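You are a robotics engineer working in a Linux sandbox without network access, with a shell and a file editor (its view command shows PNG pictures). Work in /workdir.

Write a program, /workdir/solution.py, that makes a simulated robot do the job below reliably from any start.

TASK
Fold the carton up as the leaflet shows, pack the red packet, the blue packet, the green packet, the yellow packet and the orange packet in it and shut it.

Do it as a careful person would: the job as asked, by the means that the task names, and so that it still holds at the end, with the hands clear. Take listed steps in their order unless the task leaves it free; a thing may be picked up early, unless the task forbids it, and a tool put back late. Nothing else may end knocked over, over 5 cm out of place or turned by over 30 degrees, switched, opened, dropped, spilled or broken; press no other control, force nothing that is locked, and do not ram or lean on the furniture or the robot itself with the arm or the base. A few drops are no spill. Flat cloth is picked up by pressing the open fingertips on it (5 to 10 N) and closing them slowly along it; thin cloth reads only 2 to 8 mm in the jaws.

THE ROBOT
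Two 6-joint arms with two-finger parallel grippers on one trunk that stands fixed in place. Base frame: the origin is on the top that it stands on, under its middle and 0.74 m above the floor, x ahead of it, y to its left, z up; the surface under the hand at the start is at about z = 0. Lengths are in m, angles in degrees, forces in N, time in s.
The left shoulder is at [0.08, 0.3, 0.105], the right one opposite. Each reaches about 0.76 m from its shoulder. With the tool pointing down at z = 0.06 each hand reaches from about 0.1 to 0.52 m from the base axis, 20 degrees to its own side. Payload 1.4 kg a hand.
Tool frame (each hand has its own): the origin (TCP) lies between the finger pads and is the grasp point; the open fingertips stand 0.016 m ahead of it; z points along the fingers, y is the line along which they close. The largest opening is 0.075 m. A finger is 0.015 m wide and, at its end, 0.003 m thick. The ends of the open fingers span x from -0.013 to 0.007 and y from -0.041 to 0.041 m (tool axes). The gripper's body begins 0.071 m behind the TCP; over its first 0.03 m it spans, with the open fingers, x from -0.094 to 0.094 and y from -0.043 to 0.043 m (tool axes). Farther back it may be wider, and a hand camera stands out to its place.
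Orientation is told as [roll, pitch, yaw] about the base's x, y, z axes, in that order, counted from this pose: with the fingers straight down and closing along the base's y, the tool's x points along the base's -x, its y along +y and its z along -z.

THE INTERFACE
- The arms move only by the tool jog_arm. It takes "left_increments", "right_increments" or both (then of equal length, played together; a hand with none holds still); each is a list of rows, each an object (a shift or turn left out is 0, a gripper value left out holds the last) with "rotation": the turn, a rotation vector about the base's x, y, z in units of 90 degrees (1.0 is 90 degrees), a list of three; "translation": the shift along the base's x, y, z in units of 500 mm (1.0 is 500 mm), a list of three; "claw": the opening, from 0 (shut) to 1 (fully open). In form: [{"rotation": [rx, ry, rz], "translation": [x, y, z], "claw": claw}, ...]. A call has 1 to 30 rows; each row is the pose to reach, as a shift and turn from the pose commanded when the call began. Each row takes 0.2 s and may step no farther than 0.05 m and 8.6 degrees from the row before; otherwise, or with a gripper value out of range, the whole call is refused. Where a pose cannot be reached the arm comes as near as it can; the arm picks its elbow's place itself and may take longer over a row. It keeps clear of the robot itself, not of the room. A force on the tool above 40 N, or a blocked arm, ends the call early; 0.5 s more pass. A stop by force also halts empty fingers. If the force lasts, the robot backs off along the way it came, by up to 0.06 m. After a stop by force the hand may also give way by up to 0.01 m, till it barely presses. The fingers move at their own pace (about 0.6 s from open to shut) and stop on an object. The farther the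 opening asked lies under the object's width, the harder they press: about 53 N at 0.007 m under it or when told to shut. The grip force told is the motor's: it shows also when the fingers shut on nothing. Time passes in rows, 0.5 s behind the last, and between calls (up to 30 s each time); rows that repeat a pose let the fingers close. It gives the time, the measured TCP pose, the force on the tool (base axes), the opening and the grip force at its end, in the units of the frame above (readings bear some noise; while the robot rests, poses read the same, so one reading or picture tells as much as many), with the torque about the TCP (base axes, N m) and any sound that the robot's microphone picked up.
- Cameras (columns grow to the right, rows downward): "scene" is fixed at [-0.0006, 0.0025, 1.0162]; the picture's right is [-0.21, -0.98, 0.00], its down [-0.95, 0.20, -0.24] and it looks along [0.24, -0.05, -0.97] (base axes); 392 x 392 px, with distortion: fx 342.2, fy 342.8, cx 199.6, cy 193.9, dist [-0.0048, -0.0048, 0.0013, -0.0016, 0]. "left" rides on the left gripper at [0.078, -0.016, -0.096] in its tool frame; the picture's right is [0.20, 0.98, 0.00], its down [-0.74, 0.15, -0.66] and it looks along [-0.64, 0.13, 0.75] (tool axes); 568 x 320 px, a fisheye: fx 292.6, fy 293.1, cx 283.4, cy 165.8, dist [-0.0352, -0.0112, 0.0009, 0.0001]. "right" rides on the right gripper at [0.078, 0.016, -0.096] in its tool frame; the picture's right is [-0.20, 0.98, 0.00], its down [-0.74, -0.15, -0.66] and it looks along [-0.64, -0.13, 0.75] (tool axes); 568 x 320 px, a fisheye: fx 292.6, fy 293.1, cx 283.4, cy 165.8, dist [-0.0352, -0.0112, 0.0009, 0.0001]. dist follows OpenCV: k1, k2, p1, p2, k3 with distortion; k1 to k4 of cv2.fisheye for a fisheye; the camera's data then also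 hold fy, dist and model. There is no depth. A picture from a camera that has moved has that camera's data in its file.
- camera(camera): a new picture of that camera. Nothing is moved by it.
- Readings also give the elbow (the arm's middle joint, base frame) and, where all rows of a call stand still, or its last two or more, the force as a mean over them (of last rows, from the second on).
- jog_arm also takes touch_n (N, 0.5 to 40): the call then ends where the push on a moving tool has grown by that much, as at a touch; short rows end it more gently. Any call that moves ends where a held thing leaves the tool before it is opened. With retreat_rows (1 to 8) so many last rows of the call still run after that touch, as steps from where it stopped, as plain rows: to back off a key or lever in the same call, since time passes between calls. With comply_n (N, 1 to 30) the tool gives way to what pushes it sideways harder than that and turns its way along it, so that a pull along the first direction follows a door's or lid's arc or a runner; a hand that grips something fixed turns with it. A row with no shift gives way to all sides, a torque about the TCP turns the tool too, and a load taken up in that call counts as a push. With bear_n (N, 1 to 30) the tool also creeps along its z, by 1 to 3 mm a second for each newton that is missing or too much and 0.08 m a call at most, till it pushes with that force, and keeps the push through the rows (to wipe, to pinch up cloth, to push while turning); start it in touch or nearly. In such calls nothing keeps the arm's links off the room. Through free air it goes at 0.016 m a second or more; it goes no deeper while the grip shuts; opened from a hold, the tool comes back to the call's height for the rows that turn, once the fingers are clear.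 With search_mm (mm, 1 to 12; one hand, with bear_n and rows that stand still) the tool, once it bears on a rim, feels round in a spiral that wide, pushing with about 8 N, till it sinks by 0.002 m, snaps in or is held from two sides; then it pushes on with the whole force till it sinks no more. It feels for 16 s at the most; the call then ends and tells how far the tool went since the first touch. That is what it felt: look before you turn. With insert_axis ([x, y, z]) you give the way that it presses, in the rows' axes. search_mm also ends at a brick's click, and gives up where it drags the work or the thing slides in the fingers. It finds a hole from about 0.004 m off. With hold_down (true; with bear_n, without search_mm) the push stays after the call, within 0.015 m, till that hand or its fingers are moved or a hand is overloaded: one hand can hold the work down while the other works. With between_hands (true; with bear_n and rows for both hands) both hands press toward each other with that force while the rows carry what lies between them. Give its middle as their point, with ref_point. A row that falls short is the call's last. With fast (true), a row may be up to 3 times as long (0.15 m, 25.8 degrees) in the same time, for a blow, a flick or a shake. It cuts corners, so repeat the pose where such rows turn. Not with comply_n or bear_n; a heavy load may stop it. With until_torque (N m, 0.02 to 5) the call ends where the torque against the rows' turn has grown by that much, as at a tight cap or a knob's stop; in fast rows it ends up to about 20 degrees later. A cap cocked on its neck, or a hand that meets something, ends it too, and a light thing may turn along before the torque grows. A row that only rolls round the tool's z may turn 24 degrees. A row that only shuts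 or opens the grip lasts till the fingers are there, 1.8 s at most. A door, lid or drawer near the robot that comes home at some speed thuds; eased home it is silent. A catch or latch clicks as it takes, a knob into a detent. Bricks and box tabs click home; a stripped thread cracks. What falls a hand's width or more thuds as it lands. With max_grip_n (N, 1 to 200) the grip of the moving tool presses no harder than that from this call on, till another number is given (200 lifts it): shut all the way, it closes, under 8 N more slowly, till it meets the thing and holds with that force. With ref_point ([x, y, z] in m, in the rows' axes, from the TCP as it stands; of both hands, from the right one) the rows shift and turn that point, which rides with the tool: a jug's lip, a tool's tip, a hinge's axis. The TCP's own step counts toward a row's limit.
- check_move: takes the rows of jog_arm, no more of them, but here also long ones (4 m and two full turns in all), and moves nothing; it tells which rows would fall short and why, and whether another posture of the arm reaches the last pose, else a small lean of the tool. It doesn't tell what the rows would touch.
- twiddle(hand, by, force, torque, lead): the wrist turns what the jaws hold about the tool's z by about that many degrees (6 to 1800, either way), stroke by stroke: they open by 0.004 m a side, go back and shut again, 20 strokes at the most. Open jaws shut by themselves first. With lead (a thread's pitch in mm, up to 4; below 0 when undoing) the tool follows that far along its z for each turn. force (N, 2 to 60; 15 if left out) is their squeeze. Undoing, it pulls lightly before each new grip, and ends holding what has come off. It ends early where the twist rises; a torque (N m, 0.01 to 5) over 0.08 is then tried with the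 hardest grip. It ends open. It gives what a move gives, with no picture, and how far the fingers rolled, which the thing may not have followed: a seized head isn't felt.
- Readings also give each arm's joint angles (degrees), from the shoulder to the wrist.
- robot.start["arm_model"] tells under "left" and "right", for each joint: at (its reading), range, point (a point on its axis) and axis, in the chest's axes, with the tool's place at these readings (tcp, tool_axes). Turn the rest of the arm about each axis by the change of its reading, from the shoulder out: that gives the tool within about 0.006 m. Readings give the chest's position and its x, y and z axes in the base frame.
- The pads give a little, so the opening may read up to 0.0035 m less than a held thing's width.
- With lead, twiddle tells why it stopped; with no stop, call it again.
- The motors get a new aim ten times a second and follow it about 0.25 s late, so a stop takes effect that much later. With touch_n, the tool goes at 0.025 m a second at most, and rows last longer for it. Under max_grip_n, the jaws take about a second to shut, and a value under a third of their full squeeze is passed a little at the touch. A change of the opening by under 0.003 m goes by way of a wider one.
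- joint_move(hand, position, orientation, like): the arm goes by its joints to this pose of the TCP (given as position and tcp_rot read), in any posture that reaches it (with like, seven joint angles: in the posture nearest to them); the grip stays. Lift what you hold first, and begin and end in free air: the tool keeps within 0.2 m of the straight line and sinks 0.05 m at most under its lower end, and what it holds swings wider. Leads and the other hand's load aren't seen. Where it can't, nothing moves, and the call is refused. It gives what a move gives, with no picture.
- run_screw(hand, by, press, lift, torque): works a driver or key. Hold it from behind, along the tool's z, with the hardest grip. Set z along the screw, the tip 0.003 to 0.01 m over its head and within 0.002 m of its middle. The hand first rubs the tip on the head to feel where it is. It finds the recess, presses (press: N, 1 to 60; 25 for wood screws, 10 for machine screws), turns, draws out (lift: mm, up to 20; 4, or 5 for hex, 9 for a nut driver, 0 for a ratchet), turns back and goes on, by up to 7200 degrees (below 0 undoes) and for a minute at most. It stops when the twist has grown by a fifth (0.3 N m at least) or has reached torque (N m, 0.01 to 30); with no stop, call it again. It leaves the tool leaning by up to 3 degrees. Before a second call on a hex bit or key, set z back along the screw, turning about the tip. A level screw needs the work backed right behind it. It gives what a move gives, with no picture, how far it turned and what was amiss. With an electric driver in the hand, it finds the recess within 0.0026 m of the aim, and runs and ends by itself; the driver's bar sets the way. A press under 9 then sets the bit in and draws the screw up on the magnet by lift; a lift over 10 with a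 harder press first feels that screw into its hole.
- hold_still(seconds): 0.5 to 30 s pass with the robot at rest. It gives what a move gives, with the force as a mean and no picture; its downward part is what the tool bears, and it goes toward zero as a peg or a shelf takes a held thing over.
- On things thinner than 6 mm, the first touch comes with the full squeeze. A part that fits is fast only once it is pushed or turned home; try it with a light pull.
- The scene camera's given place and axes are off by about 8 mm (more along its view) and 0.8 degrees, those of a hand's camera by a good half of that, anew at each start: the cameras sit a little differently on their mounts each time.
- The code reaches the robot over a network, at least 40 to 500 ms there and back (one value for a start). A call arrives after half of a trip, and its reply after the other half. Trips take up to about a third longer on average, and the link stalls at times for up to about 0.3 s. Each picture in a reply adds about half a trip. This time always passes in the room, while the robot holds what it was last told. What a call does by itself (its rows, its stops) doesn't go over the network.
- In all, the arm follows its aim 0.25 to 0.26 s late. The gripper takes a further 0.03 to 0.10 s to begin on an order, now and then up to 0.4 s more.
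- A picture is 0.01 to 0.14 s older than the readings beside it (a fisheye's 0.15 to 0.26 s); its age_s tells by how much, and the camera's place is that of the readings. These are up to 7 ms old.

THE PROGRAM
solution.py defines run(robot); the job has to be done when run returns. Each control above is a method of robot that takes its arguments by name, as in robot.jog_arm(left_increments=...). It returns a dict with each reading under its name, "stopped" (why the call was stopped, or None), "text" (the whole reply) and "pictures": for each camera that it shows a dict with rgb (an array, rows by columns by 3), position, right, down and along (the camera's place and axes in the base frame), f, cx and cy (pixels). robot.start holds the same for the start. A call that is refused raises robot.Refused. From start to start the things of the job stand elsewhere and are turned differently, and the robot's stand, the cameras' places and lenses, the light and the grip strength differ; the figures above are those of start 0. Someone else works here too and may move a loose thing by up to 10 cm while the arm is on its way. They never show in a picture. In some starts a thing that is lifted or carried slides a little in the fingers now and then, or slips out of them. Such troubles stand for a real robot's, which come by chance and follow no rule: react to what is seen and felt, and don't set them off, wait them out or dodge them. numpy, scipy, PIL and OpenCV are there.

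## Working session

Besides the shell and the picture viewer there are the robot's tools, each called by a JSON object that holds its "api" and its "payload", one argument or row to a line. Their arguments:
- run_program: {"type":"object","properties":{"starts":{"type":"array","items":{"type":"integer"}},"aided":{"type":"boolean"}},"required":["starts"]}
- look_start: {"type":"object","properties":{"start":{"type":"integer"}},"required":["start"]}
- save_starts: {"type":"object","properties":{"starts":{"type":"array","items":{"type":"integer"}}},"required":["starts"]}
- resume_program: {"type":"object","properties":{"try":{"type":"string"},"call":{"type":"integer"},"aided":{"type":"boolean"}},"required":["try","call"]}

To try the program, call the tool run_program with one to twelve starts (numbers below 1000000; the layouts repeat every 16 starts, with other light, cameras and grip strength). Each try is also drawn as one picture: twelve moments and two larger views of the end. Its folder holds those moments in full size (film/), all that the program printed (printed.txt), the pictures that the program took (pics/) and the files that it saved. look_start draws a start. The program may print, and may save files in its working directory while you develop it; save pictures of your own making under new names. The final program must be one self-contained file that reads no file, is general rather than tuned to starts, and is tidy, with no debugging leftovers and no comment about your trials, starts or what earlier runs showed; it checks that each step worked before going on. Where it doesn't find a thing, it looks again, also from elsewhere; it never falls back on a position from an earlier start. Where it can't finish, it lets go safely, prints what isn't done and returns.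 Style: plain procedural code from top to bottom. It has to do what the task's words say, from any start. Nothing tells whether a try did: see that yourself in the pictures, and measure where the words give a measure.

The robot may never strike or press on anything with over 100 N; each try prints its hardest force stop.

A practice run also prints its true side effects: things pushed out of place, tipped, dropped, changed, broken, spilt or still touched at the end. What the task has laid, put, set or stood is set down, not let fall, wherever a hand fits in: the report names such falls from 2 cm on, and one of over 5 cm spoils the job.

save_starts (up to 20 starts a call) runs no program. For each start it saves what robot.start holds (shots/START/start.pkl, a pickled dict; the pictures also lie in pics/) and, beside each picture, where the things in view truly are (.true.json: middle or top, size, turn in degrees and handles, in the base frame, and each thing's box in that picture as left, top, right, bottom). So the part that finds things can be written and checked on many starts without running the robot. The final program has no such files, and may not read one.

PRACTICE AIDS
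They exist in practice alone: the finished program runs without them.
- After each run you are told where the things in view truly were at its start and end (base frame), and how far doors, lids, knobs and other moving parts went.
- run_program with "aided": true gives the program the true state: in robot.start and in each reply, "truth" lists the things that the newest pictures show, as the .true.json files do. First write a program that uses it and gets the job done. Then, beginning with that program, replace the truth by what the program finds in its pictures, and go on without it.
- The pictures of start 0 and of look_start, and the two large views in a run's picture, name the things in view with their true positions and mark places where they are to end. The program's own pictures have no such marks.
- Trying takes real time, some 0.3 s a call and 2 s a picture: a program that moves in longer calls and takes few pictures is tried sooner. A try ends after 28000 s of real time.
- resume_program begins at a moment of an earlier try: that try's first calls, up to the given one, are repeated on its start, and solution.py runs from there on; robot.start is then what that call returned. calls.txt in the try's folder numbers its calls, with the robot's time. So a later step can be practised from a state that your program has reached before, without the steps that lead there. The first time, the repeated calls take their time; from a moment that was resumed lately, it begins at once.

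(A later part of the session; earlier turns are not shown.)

```bash
cd /workdir && cat src/kin.py src/dev1.py src/off0.py src/e15.py src/e14.py src/e13.py src/e12.py mk.sh last.sh
```

```text
import re

import numpy as np
import cv2
from scipy.spatial.transform import Rotation

HANDS = ('left', 'right')
SIDE = {'left': 1.0, 'right': -1.0}

# ---------------------------------------------------------------- kinematics
DOWN = np.diag([-1.0, 1.0, -1.0])
FLANGE = np.array([[0.0, 0, 1], [0, 1, 0], [-1, 0, 0]])
WRIST_TO_TCP = np.array([0.044, 0.0, 0.1663])
UPPER, FORE, FORE_RISE, WRIST = 0.264, 0.245, 0.06, 0.074
Q_LOW = np.radians([-148, -88, -88, -88, -88, -118])
Q_HIGH = np.radians([148, 118, 85, 88, 88, 118])


def rx(a):
    c, s = np.cos(a), np.sin(a)
    return np.array([[1, 0, 0], [0, c, -s], [0, s, c]])


def ry(a):
    c, s = np.cos(a), np.sin(a)
    return np.array([[c, 0, s], [0, 1, 0], [-s, 0, c]])


def rz(a):
    c, s = np.cos(a), np.sin(a)
    return np.array([[c, -s, 0], [s, c, 0], [0, 0, 1]])


def turn(vector):
    return cv2.Rodrigues(np.asarray(vector, float))[0]


def turn_vector(R):
    return Rotation.from_matrix(R).as_rotvec()


def frame(R=np.eye(3), p=(0, 0, 0)):
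    T = np.eye(4)
    T[:3, :3], T[:3, 3] = R, p
    return T


def inverse(T):
    return frame(T[:3, :3].T, -T[:3, :3].T @ T[:3, 3])


def apply(T, points):
    return np.asarray(points, float) @ T[:3, :3].T + T[:3, 3]


def chain(hand, q):
    """The tool's frame, and a point and the axis of each joint."""
    R = rz(q[0])
    p = np.array([0.06, 0.3 * SIDE[hand], 0.105])
    points, axes = [p], [R[:, 2]]
    for link, rotation, angle, axis in (((0.02, 0, 0), ry, q[1], 1), ((0, 0, UPPER), ry, q[2], 1),
                                        ((FORE, 0, FORE_RISE), ry, q[3], 1), ((WRIST, 0, 0), rz, q[4], 2),
                                        ((0, 0, 0), rx, q[5], 0)):
        p = p + R @ link
        points.append(p)
        axes.append(R[:, axis])
        R = R @ rotation(angle)
    R = R @ FLANGE
    return frame(R, p + R @ WRIST_TO_TCP), np.array(points), np.array(axes)


def forward(hand, q):
    return chain(hand, q)[0]


def joints_for(hand, T):
    """The joint angles of a tool frame; the elbow's lies outside its range where it is too far."""
    R = T[:3, :3]
    w = T[:3, 3] - R @ WRIST_TO_TCP - (0.06, 0.3 * SIDE[hand], 0.105)
    swing = np.arctan2(w[1], w[0])
    M = rz(-swing) @ R @ FLANGE.T
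    pitch = np.arctan2(-M[2, 0], M[0, 0])
    lean = np.arcsin(np.clip(M[1, 0], -1, 1))
    roll = np.arctan2(-M[1, 2], M[1, 1])
    x = np.hypot(w[0], w[1]) - 0.02 - WRIST * np.cos(pitch)
    z = w[2] + WRIST * np.sin(pitch)
    fore = np.hypot(FORE, FORE_RISE)
    bend = np.arccos(np.clip((x * x + z * z - UPPER ** 2 - fore ** 2) / (2 * UPPER * fore), -1, 1))
    shoulder = np.arctan2(x, z) - np.arctan2(fore * np.sin(bend), UPPER + fore * np.cos(bend))
    elbow = bend - np.arctan2(FORE, FORE_RISE) if bend > 0 else -np.pi
    return np.array([swing, shoulder, elbow, pitch - shoulder - elbow, lean, roll])


def joint_room(hand, T):
    """Degrees left to the nearest end of a joint at this tool frame."""
    q = joints_for(hand, T)
    return np.degrees(min((q - Q_LOW).min(), (Q_HIGH - q).min()))


def joints_read(reply, hand):
    a, s = reply[hand + '_joint angles'], SIDE[hand]
    return np.radians([-s * a[0], a[1], a[3] - 90, a[4], s * (a[5] - 90), -s * a[6]])


def tool_read(reply, hand):
    R = Rotation.from_euler('xyz', reply[hand + '_tcp_rot'], degrees=True).as_matrix() @ DOWN
    return frame(R, reply[hand + '_position'])

import pickle, time
np.set_printoptions(precision=1,suppress=True,linewidth=170)
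LOG=[]; TRUE={}; NOTES=open('notes.txt','w')
def note(*w): print(*w,file=NOTES,flush=True)
class Spy:
    def __init__(s,r): s.r=r; s.Refused=r.Refused; s.start=r.start; s.n=0
    def __getattr__(s,name):
        def call(**kw):
            r=getattr(s.r,name)(**kw); s.n+=1
            for t in r.get('truth',[]): TRUE[t['name'].replace('carton ','')]=dict(t,n=s.n)
            for l in r['text'].split('\n'):
                if not l.startswith(('left_','right_','chest','clock','taken')) and 'joints allow' not in l: note('   !',s.n,name,l)
            return r
        return call
SHORT={'left side':'LS','right side':'RS','left front ear':'LF','right front ear':'RF','left back ear':'LB','right back ear':'RB','front wall':'F','wall top':'T','inner wall':'I','back wall':'B','lid':'L','lid flap':'P','left lid wing':'LW','right lid wing':'RW'}
def true_box():
    c=TRUE['carton'];a=np.radians(c['yaw']+90)
    return frame(rz(a),c['centre'][:2]+[0])
LAST={}
def say(label='',hands=HANDS):
    n=world['robot'].n;B=inverse(true_box());r=world['reply'];c=TRUE['carton'];I=lambda v:','.join('%d'%x for x in np.round(v));out=[]
    now={'box':I([*(np.array(c['centre'])*1000),c['yaw']+90,c['tilt']]),**{SHORT[k]:'%d'%round(t['now']) for k,t in sorted(TRUE.items()) if k in SHORT}}
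    out=['%s=%s'%(k,v) for k,v in now.items() if LAST.get(k,'0')!=v];LAST.update(now)
    note(n,label,*out,*['| %s %s e%s f%s w%.0f'%(h[0],I(apply(B,tip(h))*1000),I(B[:3,:3]@(tip(h)-apply(arms[h]['aim'],TIP))*1000),I(B[:3,:3]@r[h+'_ft_force']),r[h+'_gripper_width']*1000) for h in hands])
def snap(*cams):
  for cam in cams:
    r=world['robot'].camera(camera=cam)
    LOG.append((cam,r['pictures'][cam],{h:dict(a) for h,a in arms.items()},r.get('truth'),world['robot'].n))
def at(p,yaw=0,pitch=0,roll=0,finger=0,B=None):
    B=world['box'] if B is None else B
    R=B[:3,:3]@rz(np.radians(yaw))@rx(np.radians(roll))@ry(np.radians(pitch))@DOWN
    return frame(R,apply(B,np.array(p)/1000)-R@(TIP+[0,finger/1000,0]))
def run(robot):
    world['robot']=Spy(robot); take_reply(robot.start if 'clock' in robot.start else robot.hold_still(seconds=0.5))
    for t in robot.start.get('truth',[]): TRUE[t['name'].replace('carton ','')]=dict(t,n=0)
    for h in HANDS:
        a=arms[h];a.update(offset=np.radians(OFF[h]),sent=a['read'],way=np.zeros(6),force=np.zeros(6),claw=min(1,max(0,world['reply'][h+'_gripper_width']/OPENING)));a['aim']=tool(h)
        if world['reply']['clock']>0: take_over(h)
    world['box']=true_box()
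    try: main()
    except Trouble as e: note('TROUBLE',e)
    finally: pickle.dump(LOG,open('log.pkl','wb'))
def still(t=.5,l='still'):
    take_reply(world['robot'].hold_still(seconds=t)); say(l)
def about(T,p,axis,deg):
    B=world['box'];R=turn(B[:3,:3]@np.array(axis,float)*np.radians(deg));c=apply(B,np.array(p)/1000)
    return frame(R,c-R@c)@T
def go(label='',**k):
    ok=move(**k); say(label,[h for h in HANDS if h in k])
    if not ok: raise Trouble('stopped at '+label)
def locate():
    world['box']=true_box(); return world['box']
OFF={'left':[-0.47, 0.48, -0.47, 0.37, 2.69, 0.2],'right':[0.58, 0.69, -1.06, 1.02, -1.37, -0.15]}
def main():
    go(left=raised('left'),right=raised('right'),options={'max_grip_n':200})
    for hand in HANDS:
        box=locate();fold_over(box,hand,185,91.9,37.2,172,hold_down(box,other(hand),165,42)); go(**{other(hand):raised(other(hand))})
    site=lambda:locate()@frame(rz(-np.pi/2))
    note(prise(site(),'left',-15,272.6)); go(left=raised('left'))
    fold_over(site(),'left',-15,234.6,38,172,hold_down(locate(),'right',150,40,lean=35),22,-42)
    go(right=raised('right')+[parked('right')],left=parked('left'));snap('left','right')
def main():
    go(left=[pose(claw=.4,rows=2)]+raised('left'),right=raised('right',.08)+[pose(spot(np.eye(4),'right',330,300,130,0,-15))],options={'max_grip_n':200})
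    swing_box(locate(),placed(.14,-.03,0))
    for hand in HANDS:
        note(prise(locate(),hand,185,129.1)); go(**{hand:raised(hand)},options={'max_grip_n':200})
    for hand in HANDS:
        box=locate();fold_over(box,hand,185,91.9,37.2,172,hold_down(box,other(hand),170,45)); go(**{other(hand):raised(other(hand))})
    site=lambda:locate()@frame(rz(-np.pi/2))
    note(prise(site(),'left',-15,272.6)); go(left=raised('left'),options={'max_grip_n':200})
    fold_over(site(),'left',-15,234.6,38,172,hold_down(locate(),'right',150,40,lean=35),15,-38)
    go(right=raised('right')+[parked('right')],left=parked('left'));snap('left','right')
def main():
    box=locate();site=box@frame(rz(np.pi/2));arms['left']['claw']=.04
    at = lambda y, z, lean=0: spot(site, 'left', 52, y, z, lean, -10)
    go('a',left=pose(at(63,25),.04,(0,0,-5),rows=2),right=[pose(spot(site,'right',-10,20,80,50,-5)),pose(spot(site,'right',-10,-15,35,50,-5))],options={'max_grip_n':12})
    snap('right')
    go('down',left=pose(force=(0,0,-22),rows=3,lead=0))
    snap('right')
    for w in (10,11,12,13): go('open',left=pose(at(63,20),w/75,(0,0,-3),rows=2));snap('right')
def main():
    box=locate()
    go(right=raised("right"),left=[pose(claw=.4,rows=2)]+raised('left')+[pose(spot(np.eye(4),'left',260,150,100,20,-10,-20))])
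    crease_front(locate());roll_front(locate())
    snap("left","right")
cd /workdir; cat src/kin.py src/mot.py src/dev1.py src/off0.py src/fold.py src/$1.py > solution.py
rm -f v/m.png; R=$(ls -dt runs/* | head -1); echo $R; cat $R/notes.txt
P=$(ls $R/pics/*.png 2>/dev/null | grep -v /000_)
[ -n "$P" ] && python3 mont.py ${1:-3} ${2:-1} 1 $P
```

```bash
cd /workdir && cat sim.py local.py src/cam.py src/e8.py src/e10.py src/e11.py
```

```text
"""Local stand-in for the robot (development only)."""
import mujoco, numpy as np, cv2, pickle, copy
exec(open('/workdir/src/kin.py').read())
from tr import truth as layout
S=lambda *v:' '.join('%.6g'%x for x in np.ravel(v))
def quat(R): return S(Rotation.from_matrix(R).as_quat()[[3,0,1,2]])
HINGES=['LS','RS','LF','RF','LB','RB','F','T','I','B','L','P','LW','RW']
LONG=dict(zip(HINGES,['left side','right side','left front ear','right front ear','left back ear','right back ear','front wall','wall top','inner wall','back wall','lid','lid flap','left lid wing','right lid wing']))
LEN=dict(LS=126,RS=126,LF=41,RF=41,LB=41,RB=41,F=193,T=190,I=186,B=193,L=184,P=175,LW=112,RW=112)
def panels():
    P={'base':(None,(0,0),None,[(-66.5,-96.5),(66.5,-96.5),(66.5,96.5),(-66.5,96.5)])}
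    R=lambda a,b,w,v=None:[(a,-w),(a,w),(b,v or w),(b,-(v or w))]
    for n,s in (('L',1),('R',-1)):
        m=lambda pts:[(x,s*y) for x,y in pts]
        P[n+'S']=('base',(0,s*96.5),(s,0,0),m([(-63.2,96.5),(63.2,96.5),(63.2,141.6),(-63.2,141.6)]))
        P[n+'F']=(n+'S',(-63.2,s*120),(0,1,0),m([(-63.2,99.9),(-121.7,99.9),(-121.7,129.6),(-101.3,139.7),(-63.2,139.7)]))
        P[n+'B']=(n+'S',(63.2,s*120),(0,-1,0),m([(63.2,99.9),(116.3,99.9),(116.3,129.6),(96.7,139.7),(63.2,139.7)]))
    P['F']=('base',(-66.5,0),(0,1,0),R(-66.5,-111.5,96.5));P['T']=('F',(-111.5,0),(0,1,0),R(-111.5,-118.3,93.1));P['I']=('T',(-118.3,0),(0,1,0),R(-118.3,-161.4,93.1,90.5))
    P['B']=('base',(66.6,0),(0,-1,0),R(66.6,111.6,96.5));P['L']=('B',(111.6,0),(0,-1,0),R(111.6,234.6,91.9));P['P']=('L',(234.6,0),(0,-1,0),R(234.6,272.6,87.8,75.4))
    for n,s in (('L',1),('R',-1)): P[n+'W']=('L',(173,s*91.9),(s,0,0),[(x,s*y) for x,y in [(117,91.9),(120.4,101),(131.1,113),(146.9,123),(159.6,129.1),(214.7,129.1),(228.9,91.9)]])
    return P
PAN=panels()
def build(lay,box=None,mu=1.0,mut=.7,dt=.002):
    A=[]
    def mesh(pts):
        A.append('<mesh name="m%d" vertex="%s"/>'%(len(A),S(np.array(pts)/1000)));return 'type="mesh" mesh="m%d"'%(len(A)-1)
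    def arm(h):
        s=SIDE[h];ct='contype="%d" conaffinity="%d"'%((2,13) if s>0 else (4,11));n=h[0]
        cnt=[0]
        def g(name,t,c='.25 .25 .28 1',e=''):
            cnt[0]+=1;return '<geom name="%s_%s%d" %s %s rgba="%s" %s/>'%(n,name,cnt[0],t,ct,c,e)
        cyl=lambda name,a,b,r,t='cylinder',c='.25 .25 .28 1':g(name,'type="%s" fromto="%s" size="%g"'%(t,S(np.r_[a,b]/1000),r/1000),c)
        bx=lambda name,a,b,c='.25 .25 .28 1',e='':g(name,'type="box" pos="%s" size="%s"'%(S((np.array(a)+b)/2000),S(abs(np.array(b)-a)/2000)),c,e)
        fl=[.63,1.9,1.5,.195,.175,.15]
        J=lambda i,ax:'<joint name="%s%d" axis="%s" frictionloss="%g" armature="%g" solreffriction=".004 1" solimpfriction=".995 .999 .001"/>'%(n,i,ax,fl[i],.032 if i<3 else .004)
        I=lambda m,p:'<inertial pos="%s" mass="%g" diaginertia="%s"/>'%(S(p),m,S([m*.001]*3))
        fing=''
        for k in (1,-1):
            sec=[(16,-4,2.7,2.7),(-10,-24.6,7.4,4),(-33,-50,17,8),(-45,-72,22,18)]
            ring=lambda z,x,t,u:[(8,0,z),(8,k*t,z),(x,0,z),(x,k*u,z)]
            fing+='<body name="%sf%d" gravcomp="1">%s<joint name="%sg%d" type="slide" axis="0 %d 0" range="-.002 .0375" armature="2" damping="100"/>'%(n,k,I(.07,(-.02,k*.01,-.04)),n,k,k)
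            for i in range(3): fing+=g('tip' if i==0 else 'fin',mesh(ring(*sec[i])+ring(*sec[i+1])),'.3 .35 .5 1' if s>0 else '.3 .5 .35 1','friction="%g" priority="1"'%mu)
            fing+=bx('root',(-94,0,-56),(8,k*22,-45))+bx('root',(-45,0,-72),(8,k*22,-56))+'</body>'
        return f'''<body pos=".06 {s*.3} 0">{g('base',mesh([(x*37,y*w,z) for x in (-1,1) for y in (-1,1) for w,z in ((100,0),(100,20),(37,68))]))}{cyl('base',(0,0,0),(0,0,68),37)}</body>
        <body pos=".06 {s*.3} .105" gravcomp="1">{J(0,'0 0 1')}{I(.3,(0,0,0))}{cyl('sh',(20,-42,0),(20,42,0),33)}
        <body pos=".02 0 0" gravcomp="1">{J(1,'0 1 0')}{I(1.3,(0,0,.13))}{cyl('up',(0,0,20),(0,0,250),29,'capsule','.8 .8 .85 1')}{cyl('elb',(0,-42,264),(0,42,264),33)}
        <body pos="0 0 .264" gravcomp="1">{J(2,'0 1 0')}{I(.9,(.12,0,.055))}{cyl('fore',(40,0,60),(230,0,60),28,'capsule','.8 .8 .85 1')}{cyl('j4',(245,-35,60),(245,35,60),30)}
        <body pos=".245 0 .06" gravcomp="1">{J(3,'0 1 0')}{I(.46,(.06,0,.05))}{cyl('j5',(74,0,36),(74,0,93),29)}{bx('brk',(20,-20,20),(55,20,90))}
        <body pos=".074 0 0" gravcomp="1">{J(4,'0 0 1')}{I(.35,(0,0,0))}{cyl('j6',(-29,0,0),(40,0,0),29)}
        <body gravcomp="1">{J(5,'1 0 0')}{I(.4,(.06,0,0))}<body name="{h}" pos="{S(FLANGE@WRIST_TO_TCP)}" quat="{quat(FLANGE)}" gravcomp="1">{I(.2,(-.04,0,-.09))}
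        {cyl('mot',(-44,0,-126),(-44,0,-85),29)}{bx('plate',(-94,-43,-85),(8,43,-71))}{bx('cube',(-94,-10,-107),(-73,10,-85))}
        {cyl('stalk',(-20,-s*4,-108),(80,-s*17,-106),4)}{g('cam','type="sphere" size=".013" pos=".087 %g -.107"'%(-s*.018))}{fing}</body></body></body></body></body></body></body>'''
    def panel(name,o):
        par,piv,ax,pts=PAN[name];p=np.r_[piv,1.5]
        x='<joint name="%s" axis="%s" armature="2e-5" damping=".002" range="-100 161"/>'%(name,S(ax)) if par else '<freejoint name="box"/>'
        col={'S':'.85 .65 .35 1','F':'.9 .75 .4 1','B':'.8 .55 .3 1','W':'.9 .6 .45 1','I':'.75 .7 .35 1','P':'.9 .6 .45 1'}.get(name[-1],'.8 .62 .4 1')
        x+='<geom name="%s" %s density="200" contype="8" conaffinity="15" friction="%g" rgba="%s"/>'%(name,mesh([(a-p[0],b-p[1],z) for a,b in pts for z in (-1.5,1.5)]),mut,col)
        x+=''.join(panel(k,p) for k in PAN if PAN[k][0]==name)
        return '<body name="%s" pos="%s">%s</body>'%(name,S((p-o)/1000),x)
    T=layout(lay);W=''
    for k,t in T.items():
        if 'size' not in t or 'centre' not in t: continue
        a='pos="%s" euler="0 0 %g"'%(S(t['centre'][:2]+[np.mean(t['foot_top_z'])]),t['yaw']);sz='type="box" size="%s"'%S(np.array(t['size'])/2)
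        if 'board' in k: W+='<geom name="%s" %s %s rgba=".6 .45 .25 1"/>'%(k,a,sz)
        if 'leaflet' in k: W+='<geom name="leaflet" %s %s rgba="1 1 1 1"/>'%(a,mesh([(x,y,z) for x in (-210,210) for y,z in ((-96,-132),(96,-132),(40,132))]))
        if 'packet' in k: W+='<body name="%s" %s><freejoint/><geom name="%s" %s mass=".03" rgba="%s 1"/></body>'%(k,a,k,sz,dict(r='1 0 0',b='0 0 1',g='0 .7 0',y='1 1 0',o='1 .5 0')[k[0]])
    xml=f'''<mujoco><option timestep="{dt}" integrator="implicitfast" cone="elliptic" impratio="30"/>
    <default><geom solref=".004 1" solimp=".97 .995 .001" friction="{mut}" contype="1" conaffinity="15"/></default>
    <worldbody><geom name="table" type="plane" size="2 2 .1" friction=".75" rgba=".55 .5 .5 1"/><geom name="pole" type="cylinder" fromto="-.003 0 .08 -.15 0 .72" size=".015" contype="6" conaffinity="0"/><geom name="pole1" type="cylinder" fromto="0 0 .004 0 0 .04" size=".048" contype="6" conaffinity="0"/><geom name="pole2" type="cylinder" fromto="0 0 .04 0 0 .085" size=".033" contype="6" conaffinity="0"/>
    {arm('left')}{arm('right')}{panel('base',np.zeros(3))}{W}</worldbody><asset>{''.join(A)}</asset>
    <equality><joint joint1="lg1" joint2="lg-1" solref=".004 1"/><joint joint1="rg1" joint2="rg-1" solref=".004 1"/><joint name="lockF" joint1="F" polycoef="1.565 0 0 0 0" active="false"/><joint name="lockT" joint1="T" polycoef="1.4 0 0 0 0" active="false"/><joint name="lockI" joint1="I" polycoef="1.73 0 0 0 0" active="false"/></equality>
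    <actuator>{''.join(''.join('<position joint="%s%d" kp="%d" kv="%g"/>'%(n,i,80 if i<3 else 10,5 if i<3 else .8) for i in range(6))+'<position joint="%sg1" kp="30000" forcerange="-106 106"/>'%n for n in 'lr')}</actuator></mujoco>'''
    m=mujoco.MjModel.from_xml_string(xml);d=mujoco.MjData(m)
    if box is None: c=T['carton'];box=c['centre'][:2]+[c['yaw']+90]
    a=np.radians(box[2])/2;d.joint('box').qpos=[box[0],box[1],.0015,np.cos(a),0,0,np.sin(a)]
    return m,d
def render(m,d,az=200,el=35,at=(.22,0,.04),dist=.7,fov=35,size=(420,320),C=None,dirs=None):
    W,H=size
    if C is None:
        a,e=np.radians([az,el]);u=np.array([np.cos(a)*np.cos(e),np.sin(a)*np.cos(e),np.sin(e)]);r=np.cross(-u,[0,0,1]);r/=np.linalg.norm(r)
        C=frame(np.array([r,np.cross(-u,r),-u]).T,np.array(at)+u*dist)
    if dirs is None:
        f=H/2/np.tan(np.radians(fov/2));X,Y=np.meshgrid((np.arange(W)-W/2)/f,(np.arange(H)-H/2)/f);dirs=np.stack([X,Y,X*0+1],-1)
    H,W=dirs.shape[:2];D=dirs.reshape(-1,3)@C[:3,:3].T;D/=np.linalg.norm(D,axis=1)[:,None]
    gid=np.zeros(len(D),np.int32);z=np.zeros(len(D));N=np.zeros(len(D)*3)
    mujoco.mj_multiRay(m,d,C[:3,3].copy(),D.ravel(),None,1,-1,gid,z,N,len(D),10)
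    N=N.reshape(-1,3);sh=.45+.35*abs((N*D).sum(1))+.3*np.clip(N@[-.3,.4,.85],0,1)
    im=(m.geom_rgba[gid,:3]*sh[:,None]);im[gid<0]=1;im=im.reshape(H,W,3);G=gid.reshape(H,W)
    im[1:][G[1:]!=G[:-1]]*=.55;im[:,1:][G[:,1:]!=G[:,:-1]]*=.55
    return np.ascontiguousarray((np.clip(im,0,1)*255).astype(np.uint8)[...,::-1])
def set_arm(m,d,h,q,claw):
    for i in range(6): d.joint(h[0]+str(i)).qpos=q[i]
    for k in (1,-1): d.joint('%sg%d'%(h[0],k)).qpos=claw*.0375
def geoms(m,pre): return [i for i in range(m.ngeom) if m.geom(i).name.startswith(pre)]
def gap(m,d,A,B,far=.08):
    A,B=np.array(A),np.array(B);best=(far,'','')
    L=np.linalg.norm(d.geom_xpos[A][:,None]-d.geom_xpos[B],axis=2)-m.geom_rbound[A][:,None]-np.where(m.geom_rbound[B]>0,m.geom_rbound[B],9)
    for k in np.argsort(L,axis=None):
        if L.flat[k]>best[0]: break
        a,b=A[k//len(B)],B[k%len(B)];x=mujoco.mj_geomDistance(m,d,a,b,far,None)
        if x<best[0] and x!=0: best=(x,m.geom(a).name,m.geom(b).name)
    return best
def hand_geoms(m,h): return geoms(m,tuple(h[0]+'_'+k for k in ('j4','j5','brk','j6','mot','plate','cube','stalk','cam','tip','fin','root')))
def body_geoms(m,h): return geoms(m,('pole',)+tuple(h[0]+'_'+k for k in ('base','sh','up')))
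class Refused(Exception): pass
def law(a,rest,top,dt,par):
    """Rest angles (degrees) after this step."""
    k=par['keep'];return rest+(np.clip(rest,np.minimum(a-14,k*(a-14)),np.maximum(a+14,k*(a+14)))-rest)*dt/.7
class Robot:
    Refused=Refused;sound=''
    def __init__(s,lay=0,box=None,offset=None,fold={},seed=0,keep=.66,stiff=2.2,noise=0,**kw):
        s.m,s.d=m,d=build(lay,box,**kw);st=pickle.load(open(f'/workdir/shots/{lay}/start.pkl','rb'));s.rng=np.random.default_rng(seed)
        s.off={h:np.zeros(6) if offset is None else np.radians(offset[h]) for h in HANDS}
        for h in HANDS: s.off[h]=s.off[h]+np.radians(s.rng.normal(0,noise,6)*[.5,.3,.3,1,1,1])
        s.qa={h:[m.joint(h[0]+str(i)).qposadr[0] for i in range(6)] for h in HANDS};s.act={'left':slice(0,6),'right':slice(7,13)}
        s.da={h:[m.joint(h[0]+str(i)).dofadr[0] for i in range(6)] for h in HANDS};s.fr={h:s.rng.uniform(.8,1.2,6) if noise else 1 for h in HANDS}
        s.cmd={h:tool_read(st,h) for h in HANDS};s.claw={h:1. for h in HANDS};s.aim={h:joints_for(h,s.cmd[h]) for h in HANDS};s.grip={h:53. for h in HANDS}
        for h in HANDS: set_arm(m,d,h,s.aim[h]+s.off[h],1);d.ctrl[s.act[h]]=s.aim[h]+s.off[h];d.ctrl[s.act[h].stop]=.0375
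        s.ha=[m.joint(n).qposadr[0] for n in HINGES];s.hj=[m.joint(n).id for n in HINGES]
        m.jnt_stiffness[s.hj]=[LEN[n]*stiff/1000 for n in HINGES]
        s.k0=m.jnt_stiffness[s.hj].copy();s.rest=np.array([fold.get(n,0.) for n in HINGES],float);s.top=s.rest.copy();s.par=dict(keep=keep);d.qpos[s.ha]=np.radians(s.rest)
        s.hand_of=np.array([{'l_':0,'r_':1}.get(m.geom(i).name[:2],-1) for i in range(m.ngeom)]);s.peak=0;s.touched={};s.film=[];s.fail=[]
        s.k=mujoco.MjData(m);s.wait(.3);s.start=s.reply()
    def wait(s,t,way=None):
        m,d=s.m,s.d;n=round(t/.02);f6=np.zeros(6)
        for i in range(n):
            for h in HANDS:
                if way and h in way: s.aim[h]=way[h][0]+(way[h][1]-way[h][0])*(i+1)/n
                a=s.act[h];d.ctrl[a]+=(s.aim[h]+s.off[h]+[0,.0024,.0026,0,0,0]-d.ctrl[a])*.15
                m.dof_frictionloss[s.da[h]]=s.fr[h]*np.radians([.45,.55+.11*abs(5.4+8.1*np.sin(s.aim[h][1])),1.07,1.12,1.,.85])*[80,80,80,10,10,10]
                d.ctrl[a.stop]+=np.clip(s.claw[h]*.0375-(s.claw[h]<.01)*.003-d.ctrl[a.stop],-.00125,.00125);m.actuator_forcerange[a.stop,0]=-2*s.grip[h]
            a=np.degrees(d.qpos[s.ha]);s.top=np.maximum(s.top,a);s.rest=law(a,s.rest,s.top,.02,s.par);m.qpos_spring[s.ha]=np.radians(s.rest);m.jnt_stiffness[s.hj]=s.k0/(1+abs(s.rest)/17)
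            if a[6]>87 and a[7]>78 and a[7]+a[8]>176 and not d.eq_active[2]: d.eq_active[2:5]=1;s.sound='heard: click, click'
            mujoco.mj_step(m,d,round(.02/m.opt.timestep))
            if i%2: continue
            G=d.contact.geom;H=s.hand_of[G];F=np.zeros((2,3))
            for c in np.flatnonzero(H.max(1)>=0):
                mujoco.mj_contactForce(m,d,c,f6);f=f6[:3]@d.contact.frame[c].reshape(3,3)
                for j in (0,1):
                    if H[c,j]>=0: F[H[c,j]]+=f*(2*j-1)
                if f6[0]>.3:
                    j=int(H[c,1]>=0);k=m.geom(G[c,j]).name.rstrip('0123456789')+':'+m.geom(G[c,1-j]).name;s.touched[k]=max(s.touched.get(k,0),round(f6[0]))
            s.peak=max(s.peak,np.linalg.norm(F,axis=1).max())
    def angles(s): return dict(zip(HINGES,np.degrees(s.d.qpos[s.ha])))
    def box(s): b=s.d.body('base');R=b.xmat.reshape(3,3);return frame(R,b.xpos-R[:,2]*.0015)
    def reply(s,text=''):
        d=s.d;text+='\n'*bool(s.sound)+s.sound;s.sound='';r=dict(stopped=None,text=text,clock=d.time-.3)
        for h in HANDS:
            T,P,A=chain(h,d.qpos[s.qa[h]]-s.off[h]);J=np.hstack([np.cross(A,T[:3,3]-P),A]);w=-np.linalg.lstsq(J,d.actuator_force[s.act[h]],rcond=1e-3)[0]
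            r.update({h+'_position':T[:3,3].tolist(),h+'_tcp_rot':Rotation.from_matrix(T[:3,:3]@DOWN).as_euler('xyz',degrees=True).tolist(),h+'_ft_force':w[:3].round(1).tolist(),h+'_torque':w[3:].round(2).tolist(),h+'_gripper_width':max(0,2*d.joint(h[0]+'g1').qpos[0])})
        B=s.box();r['truth']=[dict(name='carton',centre=(B[:3,3]+B[:3,2]*.0015).round(3).tolist(),yaw=round(np.degrees(np.arctan2(B[1,0],B[0,0]))-90),tilt=round(np.degrees(np.arccos(min(1,B[2,2])))))]
        r['truth']+=[dict(name='carton '+LONG[n],now=round(a,1)) for n,a in s.angles().items()]
        return r
    def clear(s,Q):
        for h in HANDS: set_arm(s.m,s.k,h,Q[h],s.claw[h])
        mujoco.mj_kinematics(s.m,s.k)
        if not hasattr(s,'hg'): s.hg={h:hand_geoms(s.m,h) for h in HANDS};s.bg={h:body_geoms(s.m,h) for h in HANDS};s.ag={h:geoms(s.m,h[0]+'_') for h in HANDS}
        G=[gap(s.m,s.k,s.ag['left'],s.ag['right'],.03)]+[gap(s.m,s.k,s.hg[h],s.bg[h],.06) for h in HANDS]
        return min((g[0]+.005*('pole' in g[2]),)+g[1:] for g in G)
    def jog_arm(s,max_grip_n=None,**kw):
        rows={h:kw[h+'_increments'] for h in HANDS if h+'_increments' in kw};S0=dict(s.cmd);s.peak=0;worst=(1,);s.wait(.1)
        for h in rows:
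            if max_grip_n: s.grip[h]=min(53,max_grip_n)
        for step in zip(*rows.values()):
            way={}
            for h,row in zip(rows,step):
                s.cmd[h]=frame(turn(np.array(row['rotation'])*np.pi/2)@S0[h][:3,:3],S0[h][:3,3]+np.array(row['translation'])*.5);s.claw[h]=row['claw']
                way[h]=(s.aim[h],joints_for(h,s.cmd[h]))
            s.wait(.2,way);worst=min(worst,s.clear(s.aim),s.clear({h:s.d.qpos[s.qa[h]] for h in HANDS}))
        s.wait(.5)
        return s.reply('\n'.join(['PEAK %.0f N'%s.peak]*int(s.peak>33)+['NEAR %.0f %s %s'%(worst[0]*1000,*worst[1:])]*int(worst[0]<.025)) or 'clock')
    def joint_move(s,hand,position,orientation):
        s.cmd[hand]=frame(Rotation.from_euler('xyz',orientation,degrees=True).as_matrix()@DOWN,position);s.wait(.5,{hand:(s.aim[hand],joints_for(hand,s.cmd[hand]))});s.wait(.5);return s.reply('clock')
    def hold_still(s,seconds): s.wait(seconds);return s.reply('clock')
    def shot(s,label,views=((200,35),),**kw):
        for az,el in views:
            im=render(s.m,s.d,az,el,at=s.box()[:3,3]+(.01,0,.05),**kw);cv2.putText(im,label,(4,14),0,.5,(0,255,255),1);s.film.append(im)
"""python3 local.py experiment.py 'dict(robot options)' 'regex of labels to draw' 'views'"""
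import sys,re,os,time,sim
from mont import mont
def load(*files):
    G={'__name__':'prog'};os.chdir('/workdir')
    for f in files: exec(compile(open(f'src/{f}.py').read().replace("open('notes.txt','w')","__import__('sys').stdout").replace("pickle.dump(LOG,open('log.pkl','wb'))","0"),f,'exec'),G)
    return G
if __name__=='__main__':
    G=load('kin','mot','dev1','off0','fold',sys.argv[1]);t=time.time()
    R=sim.Robot(offset=G['OFF'],**eval(sys.argv[2]));say=G['say'];pat=sys.argv[3] if len(sys.argv)>3 else '^$';views=eval(sys.argv[4]) if len(sys.argv)>4 else ((200,35),)
    def say2(label='',*a):
        say(label,*a)
        if R.touched: print('     ',*['%s %d'%x for x in R.touched.items()]);R.touched={}
        if re.search(pat,label): R.shot(label,views)
    G.update(say=say2,snap=lambda *c:0)
    try: G['run'](R)
    finally:
        print('%.0f s in %.0f s'%(R.d.time,time.time()-t))
        if R.film: mont(R.film,'v/m.png',min(len(R.film),4 if len(R.film)>6 else 3))


# ---------------------------------------------------------------- cameras
def camera_frame(picture):
    R = np.array([picture['right'], picture['down'], picture['along']], float).T
    u, _, vt = np.linalg.svd(R)
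    return frame(u @ vt, picture['position'])


def project(picture, points):
    """Pixels of points that are given in the camera's own frame."""
    x, y, z = np.moveaxis(np.asarray(points, float), -1, 0)
    k = picture['dist']
    if picture['model'] == 'fisheye':
        r = np.hypot(x, y) + 1e-12
        t = np.minimum(np.arctan2(r, z), 1.5)
        t2 = t * t
        s = t * (1 + t2 * (k[0] + t2 * (k[1] + t2 * (k[2] + t2 * k[3])))) / r
        u, v = x * s, y * s
    else:
        x, y = x / np.maximum(z, 1e-3), y / np.maximum(z, 1e-3)
        r2 = np.minimum(x * x + y * y, 2.0)
        s = 1 + r2 * (k[0] + r2 * (k[1] + r2 * k[4]))
        u = x * s + 2 * k[2] * x * y + k[3] * (r2 + 2 * x * x)
        v = y * s + 2 * k[3] * x * y + k[2] * (r2 + 2 * y * y)
    return np.stack([picture['cx'] + picture['f'] * u, picture['cy'] + picture['fy'] * v], -1)


def rays(picture, pixels):
    """Unit rays, in the camera's own frame, through pixels of a hand camera."""
    pixels = np.asarray(pixels, float)
    u = (pixels[..., 0] - picture['cx']) / picture['f']
    v = (pixels[..., 1] - picture['cy']) / picture['fy']
    r, k = np.hypot(u, v) + 1e-12, picture['dist']
    t = r
    for _ in range(6):
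        t2 = t * t
        t = r / (1 + t2 * (k[0] + t2 * (k[1] + t2 * (k[2] + t2 * k[3]))))
    return np.stack([u / r * np.sin(t), v / r * np.sin(t), np.cos(t)], -1)


def sample(image, pixels):
    pixels = np.asarray(pixels, np.float32)
    flat = pixels.reshape(-1, 2)
    width = 1024
    flat = np.vstack([flat, np.zeros((-len(flat) % width or width, 2), np.float32)]).reshape(-1, width, 2)
    out = cv2.remap(image, flat, None, cv2.INTER_LINEAR, borderMode=cv2.BORDER_CONSTANT)
    return out.reshape((-1,) + image.shape[2:])[:pixels.size // 2].reshape(pixels.shape[:-1] + image.shape[2:])
def main():
    still()
    if hasattr(world['robot'].r,'check_move'):
      go(left=raised('left')+[parked('left')],right=raised('right')+[parked('right')])
      S=forward('left',arms['left']['sent'])
      for yaw,z in ((0,10),(0,70),(-90,30)):
        out=[]
        for x in ((50,80,110,130,150,170) if yaw==0 else (60,80,100,120)):
          Ts=[spot(np.eye(4),'left',x,(130 if yaw==0 else 140)-6*i,z,20 if yaw==0 else 15,-10 if yaw==0 else 0,0)@frame(rz(-np.radians(yaw))) for i in range(30)]
          t=world['robot'].r.check_move(left_increments=[{'translation':((T-S)[:3,3]/.5).tolist(),'rotation':(turn_vector(T[:3,:3]@S[:3,:3].T)/(np.pi/2)).tolist(),'claw':0} for T in Ts])['text']
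          LOG.append((Ts,t))
    for hand in HANDS:
        note(prise(locate(),hand,0,141.6)); go(**{hand:raised(hand)})
    box=locate()
    for hand in HANDS:
        fold_over(box,hand,0,96.5,45,143,hold_down(box,other(hand),-15,45)); 
        if hand=='left': go(right=raised('right'))
    fold_ear(box,'right',-1);fold_ear(box,'right',1)
    go(left=raised('left'))
    go(right=hold_down(box,'right',-15,45),left=pose(spot(box,'left',-50,90,70,20)))
    fold_ear(box,'left',-1);fold_ear(box,'left',1)
    go(right=raised('right'))
def main():
    box=locate()
    go(left=raised('left')+[parked('left')],right=raised('right')+[parked('right')])
    for hand in ('right','left'):
        go(**{other(hand):hold_down(locate(),other(hand),0,45,lean=30)})
        fold_ear(locate(),hand,1);fold_ear(locate(),hand,-1)
        go(**{hand:parked(hand),other(hand):raised(other(hand))});snap('scene')
def main():
    box=locate()
    if TRUE['left front ear']['now']<60 if 'left front ear' in TRUE else 1:
        go(right=raised('right',.02)+hold_down(box,'right',0,45,lean=30)[1:],left=raised('left'))
        fold_ear(box,'left',-1)
    go(left=raised('left')+[pose(spot(box,'left',0,98,70,3,0,-40))],right=raised('right')+[pose(spot(np.eye(4),'right',330,300,130,0,-15))])
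    swing_box(locate(),placed(.23,-.01,-90),placed(.22,-.02,-40))
    go(left=pose(spot(np.eye(4),'left',260,150,100,20,-10,-20)))
    roll_front(locate())
```

```bash
cd /workdir && cat runs/042_start0/notes.txt; ls runs/042_start0 runs/042_start0/film; ls shots/0 shots/0/pics
```

```text
3  box=233,-30,2,269,0 F=89 I=99 LB=87 LS=89 RB=87 RF=90 RS=89 T=80 | l -67,46,63 e-3,1,-2 f-1,1,-3 w30 | r 266,103,128 e-2,1,-2 f0,-4,-3 w0
4 take box=234,-31,2,269,0 | l -1,96,19 e0,-1,-3 f-3,-1,2 w2
5 swing box=145,-27,4,0,2 B=-2 | l -3,93,24 e2,-2,2 f-2,3,0 w2
6 let go box=145,-27,2,0,0 B=0 | l -5,97,65 e0,2,0 f-1,-1,-2 w30
7 down | l 184,100,0 e-1,2,-1 f1,-1,16 w75 | r 123,-204,100 e-2,-1,0 f3,-2,2 w0
8 rock box=145,-24,2,0,0 LW=15 | l 183,82,9 e-2,-9,-9 f-2,3,19 w46
9 prised | l 186,94,37 e1,1,2 f4,-4,0 w75
False
10  | l 186,93,66 e1,0,1 f0,0,-2 w75
11 down | l 126,257,101 e1,3,1 f2,-1,2 w75 | r 183,-99,1 e-2,-1,0 f1,3,18 w75
12 rock box=145,-27,2,0,0 RW=43 | r 181,-86,13 e-4,5,-5 f-2,-5,20 w60
13 prised RW=17 | r 186,-95,36 e1,-1,1 f4,4,1 w75
True
14  | r 187,-93,67 e2,0,2 f0,-1,-2 w75
15 beside | l 185,104,24 e0,0,0 f0,0,2 w75 | r 168,-47,4 e-2,-2,-1 f1,1,10 w0
16 over LW=25 | l 183,92,33 e-2,2,-2 f-2,1,-4 w75
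17 over LW=34 | l 183,86,35 e-2,14,-8 f-3,9,-1 w75
18 over LW=71 | l 177,57,10 e-8,26,-10 f0,6,17 w75
19 rest
20 off box=146,-30,2,0,0 LW=39 | l 181,58,72 e-3,9,-6 f1,-1,-1 w75
21  | r 174,-41,70 e5,1,5 f-1,0,-2 w0
22 beside | l 169,50,3 e-1,5,-2 f0,-2,10 w0 | r 183,-105,22 e-2,-1,-2 f0,-4,5 w75
23 over RW=21 | r 185,-91,33 e0,-1,-2 f0,-2,-4 w75
24 over RW=32 | r 185,-85,37 e0,-13,-6 f-4,-9,-1 w75
25 over RW=71 | r 179,-55,11 e-6,-24,-9 f2,-5,18 w75
26 rest
   ! 27 jog_arm stops so far: 1, the hardest at 40 N
   ! 27 jog_arm stopped in row 7 (left hand): the force on the tool passed its limit at 40 N (the readings are from after the stop); the commanded pose is now the measured one
   ! 28 joint_move stops so far: 1, the hardest at 40 N
28 off box=146,-28,2,0,0 RW=39 | r 184,-56,74 e0,0,0 f0,0,-1 w75
TROUBLE stopped at off
runs/042_start0:
calls.txt
film
film.png
log.pkl
notes.txt
pics
printed.txt
solution.py

runs/042_start0/film:
00_366s.png
01_366s.png
02_386s.png
03_386s.png
04_410s.png
05_410s.png
06_435s.png
07_435s.png
08_460s.png
09_460s.png
10_473s.png
11_473s.png
shots/0:
pics
start.pkl

shots/0/pics:
000_left.json
000_left.png
000_left.true.json
000_right.json
000_right.png
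000_right.true.json
000_scene.json
000_scene.png
000_scene.true.json
```

View /workdir/runs/042_start0/film.png

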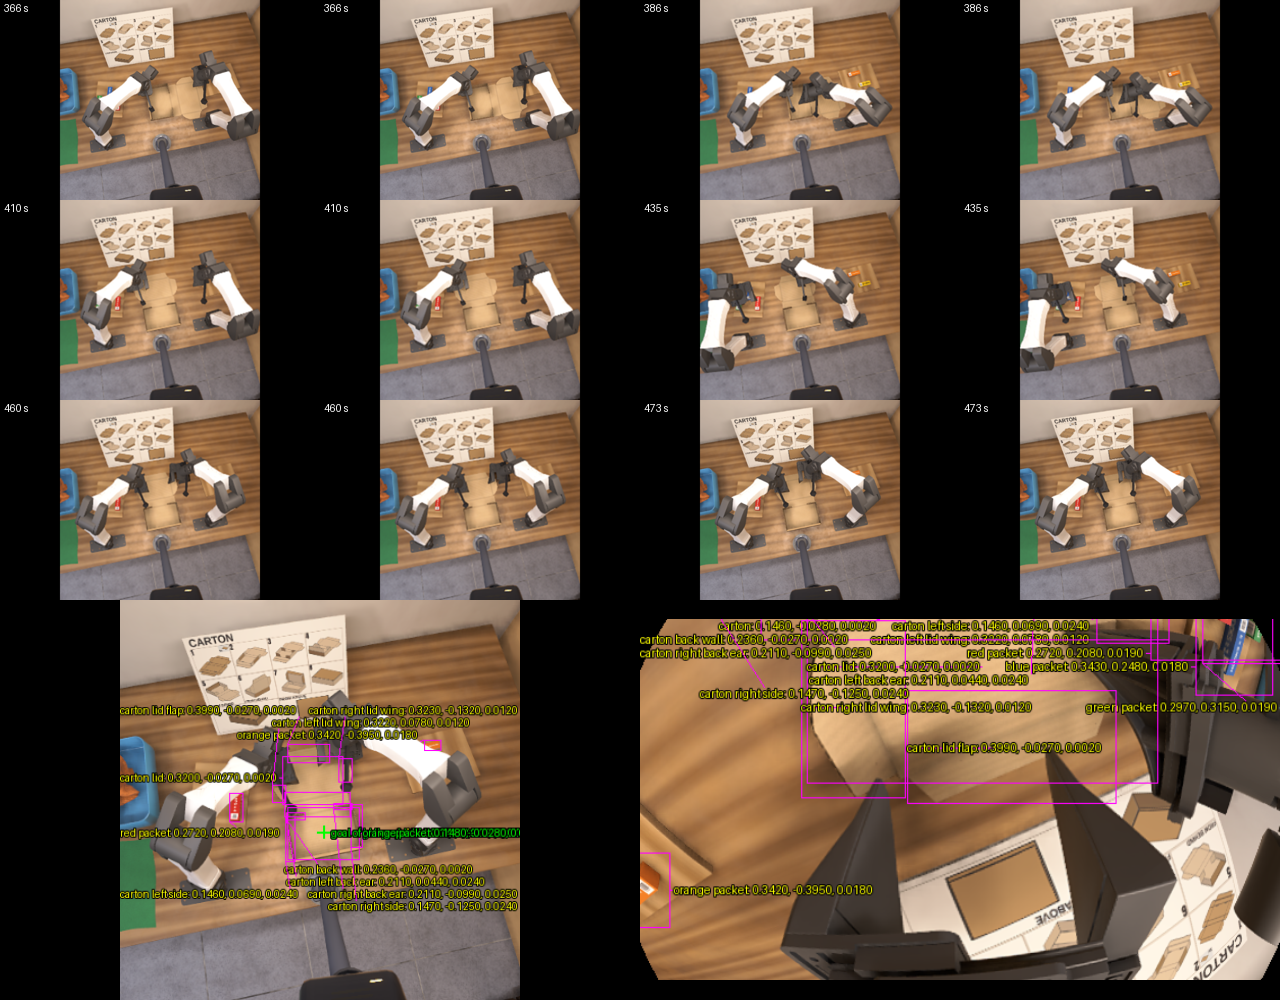

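```bash
cd /workdir && for i in 3 4 5 6; do echo "--- e$i"; cut -c1-200 src/e$i.py; done; ls runs | tr '\n' ' '
```

```text
--- e3
def main(robot):
    rng=np.random.default_rng(1)
    for k in range(10):
        while True:
            v=(rng.uniform(-15,15),rng.uniform(.18,.42),rng.uniform(.1,.16),rng.uniform(-55,0),rng.uniform(-30,30),rng.uniform(-90,90))
            G={'left':polar('left',100+v[0],*v[1:]),'right':polar('right',60+v[0]*.3,*v[1:])}
            if all(joint_room(h,G[h])>10 for h in HANDS): break
        if k==0: go(robot,left=polar('left',0,.25,.2,-25)); go(robot,left=polar('left',100,.25,.2,-25))
        go(robot,**G)
        for j in range(5):
            dq=np.radians(rng.uniform(1,3.5,6)*rng.choice([-1,1],6)*[1,1,1,1.5,1.5,1.5]) if j%2==0 else -dq
            n=(3,3,6,6,3)[j]
            P={}
            for h in HANDS:
                q0=joints_for(h,CMD[h]);q1=joints_for(h,G[h])+dq
                P[h]=[forward(h,q0+(q1-q0)*min(1,(i+1)/n)) for i in range(n+1)]
            send(robot,P)
        if k%3==0:
            r=robot.hold_still(seconds=2)
            for h in HANDS: print('still',np.degrees(joints_for(h,tool_read(r,h))-joints_for(h,CMD[h])))
    print('.\n'*1500)
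--- e4
def main():
    def hold(h,z,B=None): return at((30,SIDE[h]*115,z),-SIDE[h]*80,0,B=B)
    move(right=[pose(hold('right',90),.8,pace=.04),pose(hold('right',15))],left=[pose(at((0,115,90),-55,-25),0,pace=.04),pose(at((0,115,15),-55,-25))]); say('above')
    G=frame(np.eye(3),(0.22,-0.04,0))
    H={'left':lambda z,B=None: at((0,115,z+2),-55,-25,B=B),'right':lambda z,B=None:hold('right',z,B)}
    move(**{h:pose(H[h](3),force=(0,0,-2),rows=2) for h in HANDS}); say('pressed')
    B0=world['box']
    for s in (.33,.66,1):
        W={}
        for h in HANDS:
            d=(H[h](3,G)-H[h](3))[:3,3];f=d/np.linalg.norm(d)*1.5+(0,0,-2)
            W[h]=[pose(force=f),pose(H[h](3,blend(B0,G,s)),force=f,pace=.01)]
        move(**W); say('dragged')
    move(**{h:pose(H[h](40,G)) for h in HANDS}); say('up'); snap('scene')
    world['box']=true_box()
    sp=lambda y,z: at((0,y,z),0,0,-30,37.5)
    move(left=[pose(sp(152,40),1),pose(sp(152,10))],right=pose(at((30,-60,12),60,-25),0)); say('above')
    settle(HANDS,.001); say('settled')
    move(left=pose(sp(152,1.5),force=(0,0,-1),rows=2),right=pose(at((30,-60,5),60,-25),force=(0,0,-12),rows=2)); say('down'); snap('left','right')
    move(left=pose(sp(141.5,1.5),force=(0,-4,-1),rows=4)); say('in'); snap('left')
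    for a in (10,20,35,50):
        c,s=np.cos(np.radians(a)),np.sin(np.radians(a))
        move(left=pose(sp(96.5+45*c,1.5+45*s),force=(0,-3*c,-3*s+.5),rows=3)); say('arc %d'%a)
    snap('left','right')
    move(left=pose(sp(160,30),rows=3)); say('off')
    take_reply(world['robot'].hold_still(seconds=5)); say('still')
--- e5
def main():
    still(); world['box']=true_box()
    A=lambda z,roll=-1,y=72: at((0,y,z),0,-10,roll,-37.5)
    def P(T,n,m,**k):
        f=np.array([0,0,-n])-world['box'][:3,1]*2*(m>0); return pose(T,force=f,torque=np.cross(T[:3,1]*-.030,f)+world['box'][:3,0]*m,**k)
    move(left=[pose(A(15,25,68),1,rows=3),pose(A(30,0))]); say('free')
    for k,y in enumerate((68,)):
        move(left=[pose(A(12,-1,y)),pose(A(3,-1,y),rows=3),P(A(3,-1,y),10,0,rows=3),pose(claw=0),pose(rows=3)],options=dict(max_grip_n=10)); say('squeezed')
        for r in (12,24,30):
            move(left=P(A(3,r,y-2),10,.15,rows=2)); say('roll %d'%r)
        move(left=[pose(A(6,20,y),1,rows=3),pose(A(20,0,y))]); say('free'); still(3)
    a0=75; c,s=np.cos(np.radians(a0)),np.sin(np.radians(a0))
    G=at((0,96.5+15*c,1.5+15*s),0,-10,a0-90)
    move(left=[pose(G,0.2,rows=6)],options=dict(max_grip_n=200)); say('around')
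    move(left=[pose(G,0,rows=2),pose(rows=2)]); say('grasp')
    for a in (90,108,124):
        ok=move(left=[pose(about(G,(0,96.5,1.5),(1,0,0),a-a0),force=(0,0,-3),torque=world['box'][:3,0]*.2)]); say('twist %d'%a); note(world['reply']['left_torque'])
        move(left=pose(claw=1,rows=4)); say('open'); still(3)
        move(left=pose(claw=0,rows=4)); say('shut')
    still(30)
    move(left=[pose(claw=1,rows=4),pose(at((0,100,25),0,-10,0))]); say('open'); still(3); still(30)
    snap('left','right')
--- e6
def main():
    robot=world['robot'].r
    rng=np.random.default_rng(int(abs(robot.start['left_position'][0])*1e4)+int(abs(robot.start['left_position'][2])*1e4)*7)
    S={h:tool_read(robot.start,h) for h in HANDS}
    def rows(h,Ts): return [{'translation':((T-S[h])[:3,3]/.5).tolist(),'rotation':(turn_vector(T[:3,:3]@S[h][:3,:3].T)/(np.pi/2)).tolist(),'claw':c} for T,c in Ts]
    def rand(h,p):
        s=SIDE[h]
        az=-s*rng.uniform(-40,170); lean=rng.uniform(-15,60)
        R=rz(np.radians(az))@ry(np.radians(-lean))@rz(np.radians(-az-s*rng.uniform(-50,150)))@DOWN
        return frame(R,p)
    def shift(T,d): return frame(T[:3,:3],T[:3,3]+d)
    t0=time.time()
    while time.time()-t0<300:
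        kind=rng.choice(3,p=(.25,.15,.6)); W={}
        if kind<2:
            h=HANDS[rng.integers(2)];s=SIDE[h]
            if kind==0:
                a=np.radians(rng.uniform(-85,60))*s;u=np.array([np.cos(a),np.sin(a),0]);p=np.array([.06,.3*s,rng.uniform(.02,.13)])+u*.34;d=-u*.007
            else:
                p=np.array([.26,rng.uniform(-.08,.1)*s,rng.uniform(.02,.15)]);d=np.array([-.008,0,0])
            T=rand(h,p);c=float(rng.integers(2));W[h]=[(shift(T,d*i),c) for i in range(30)]
            o=HANDS[h=='left'];W[o]=[(frame(rz(.5*SIDE[o])@DOWN,(.35,.45*SIDE[o],.1)),1.)]*30
        else:
            c0=np.array([rng.uniform(.18,.36),rng.uniform(-.08,.08),0])
            for h in HANDS:
                s=SIDE[h];T=rand(h,c0+(rng.uniform(-.07,.07),s*.16,rng.uniform(.02,.09)+(rng.random()<.15)*.08));c=float(rng.integers(2))
                W[h]=[(shift(T,np.array([0,-s*.0055*i,0])),c) for i in range(30)]
        if min(joint_room(h,W[h][i][0]) for h in HANDS for i in (0,8,16))<3: continue
        try: r=robot.check_move(**{h+'_increments':rows(h,W[h]) for h in HANDS})
        except robot.Refused as e: note('refused',e); continue
        LOG.append((kind,W,r['text']))
    note(len(LOG))
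002_start0 003_start0 004_start7 005_start0 005_start12 005_start3 006_start0 007_start0 008_start0 009_start0 010_start0 011_start0 012_start0 013_start0 014_start0 015_start0 016_start0 017_start0 018_start0 019_start0 020_start0 020_start1 021_start0 022_start0 023_start0 024_start0 025_start0 026_start0 027_start0 028_start0 029_start0 030_start0 031_start0 032_start0 033_start0 034_start0 035_start0 036_start0 037_start0 038_start0 039_start0 040_start0 041_start0 042_start0 
```

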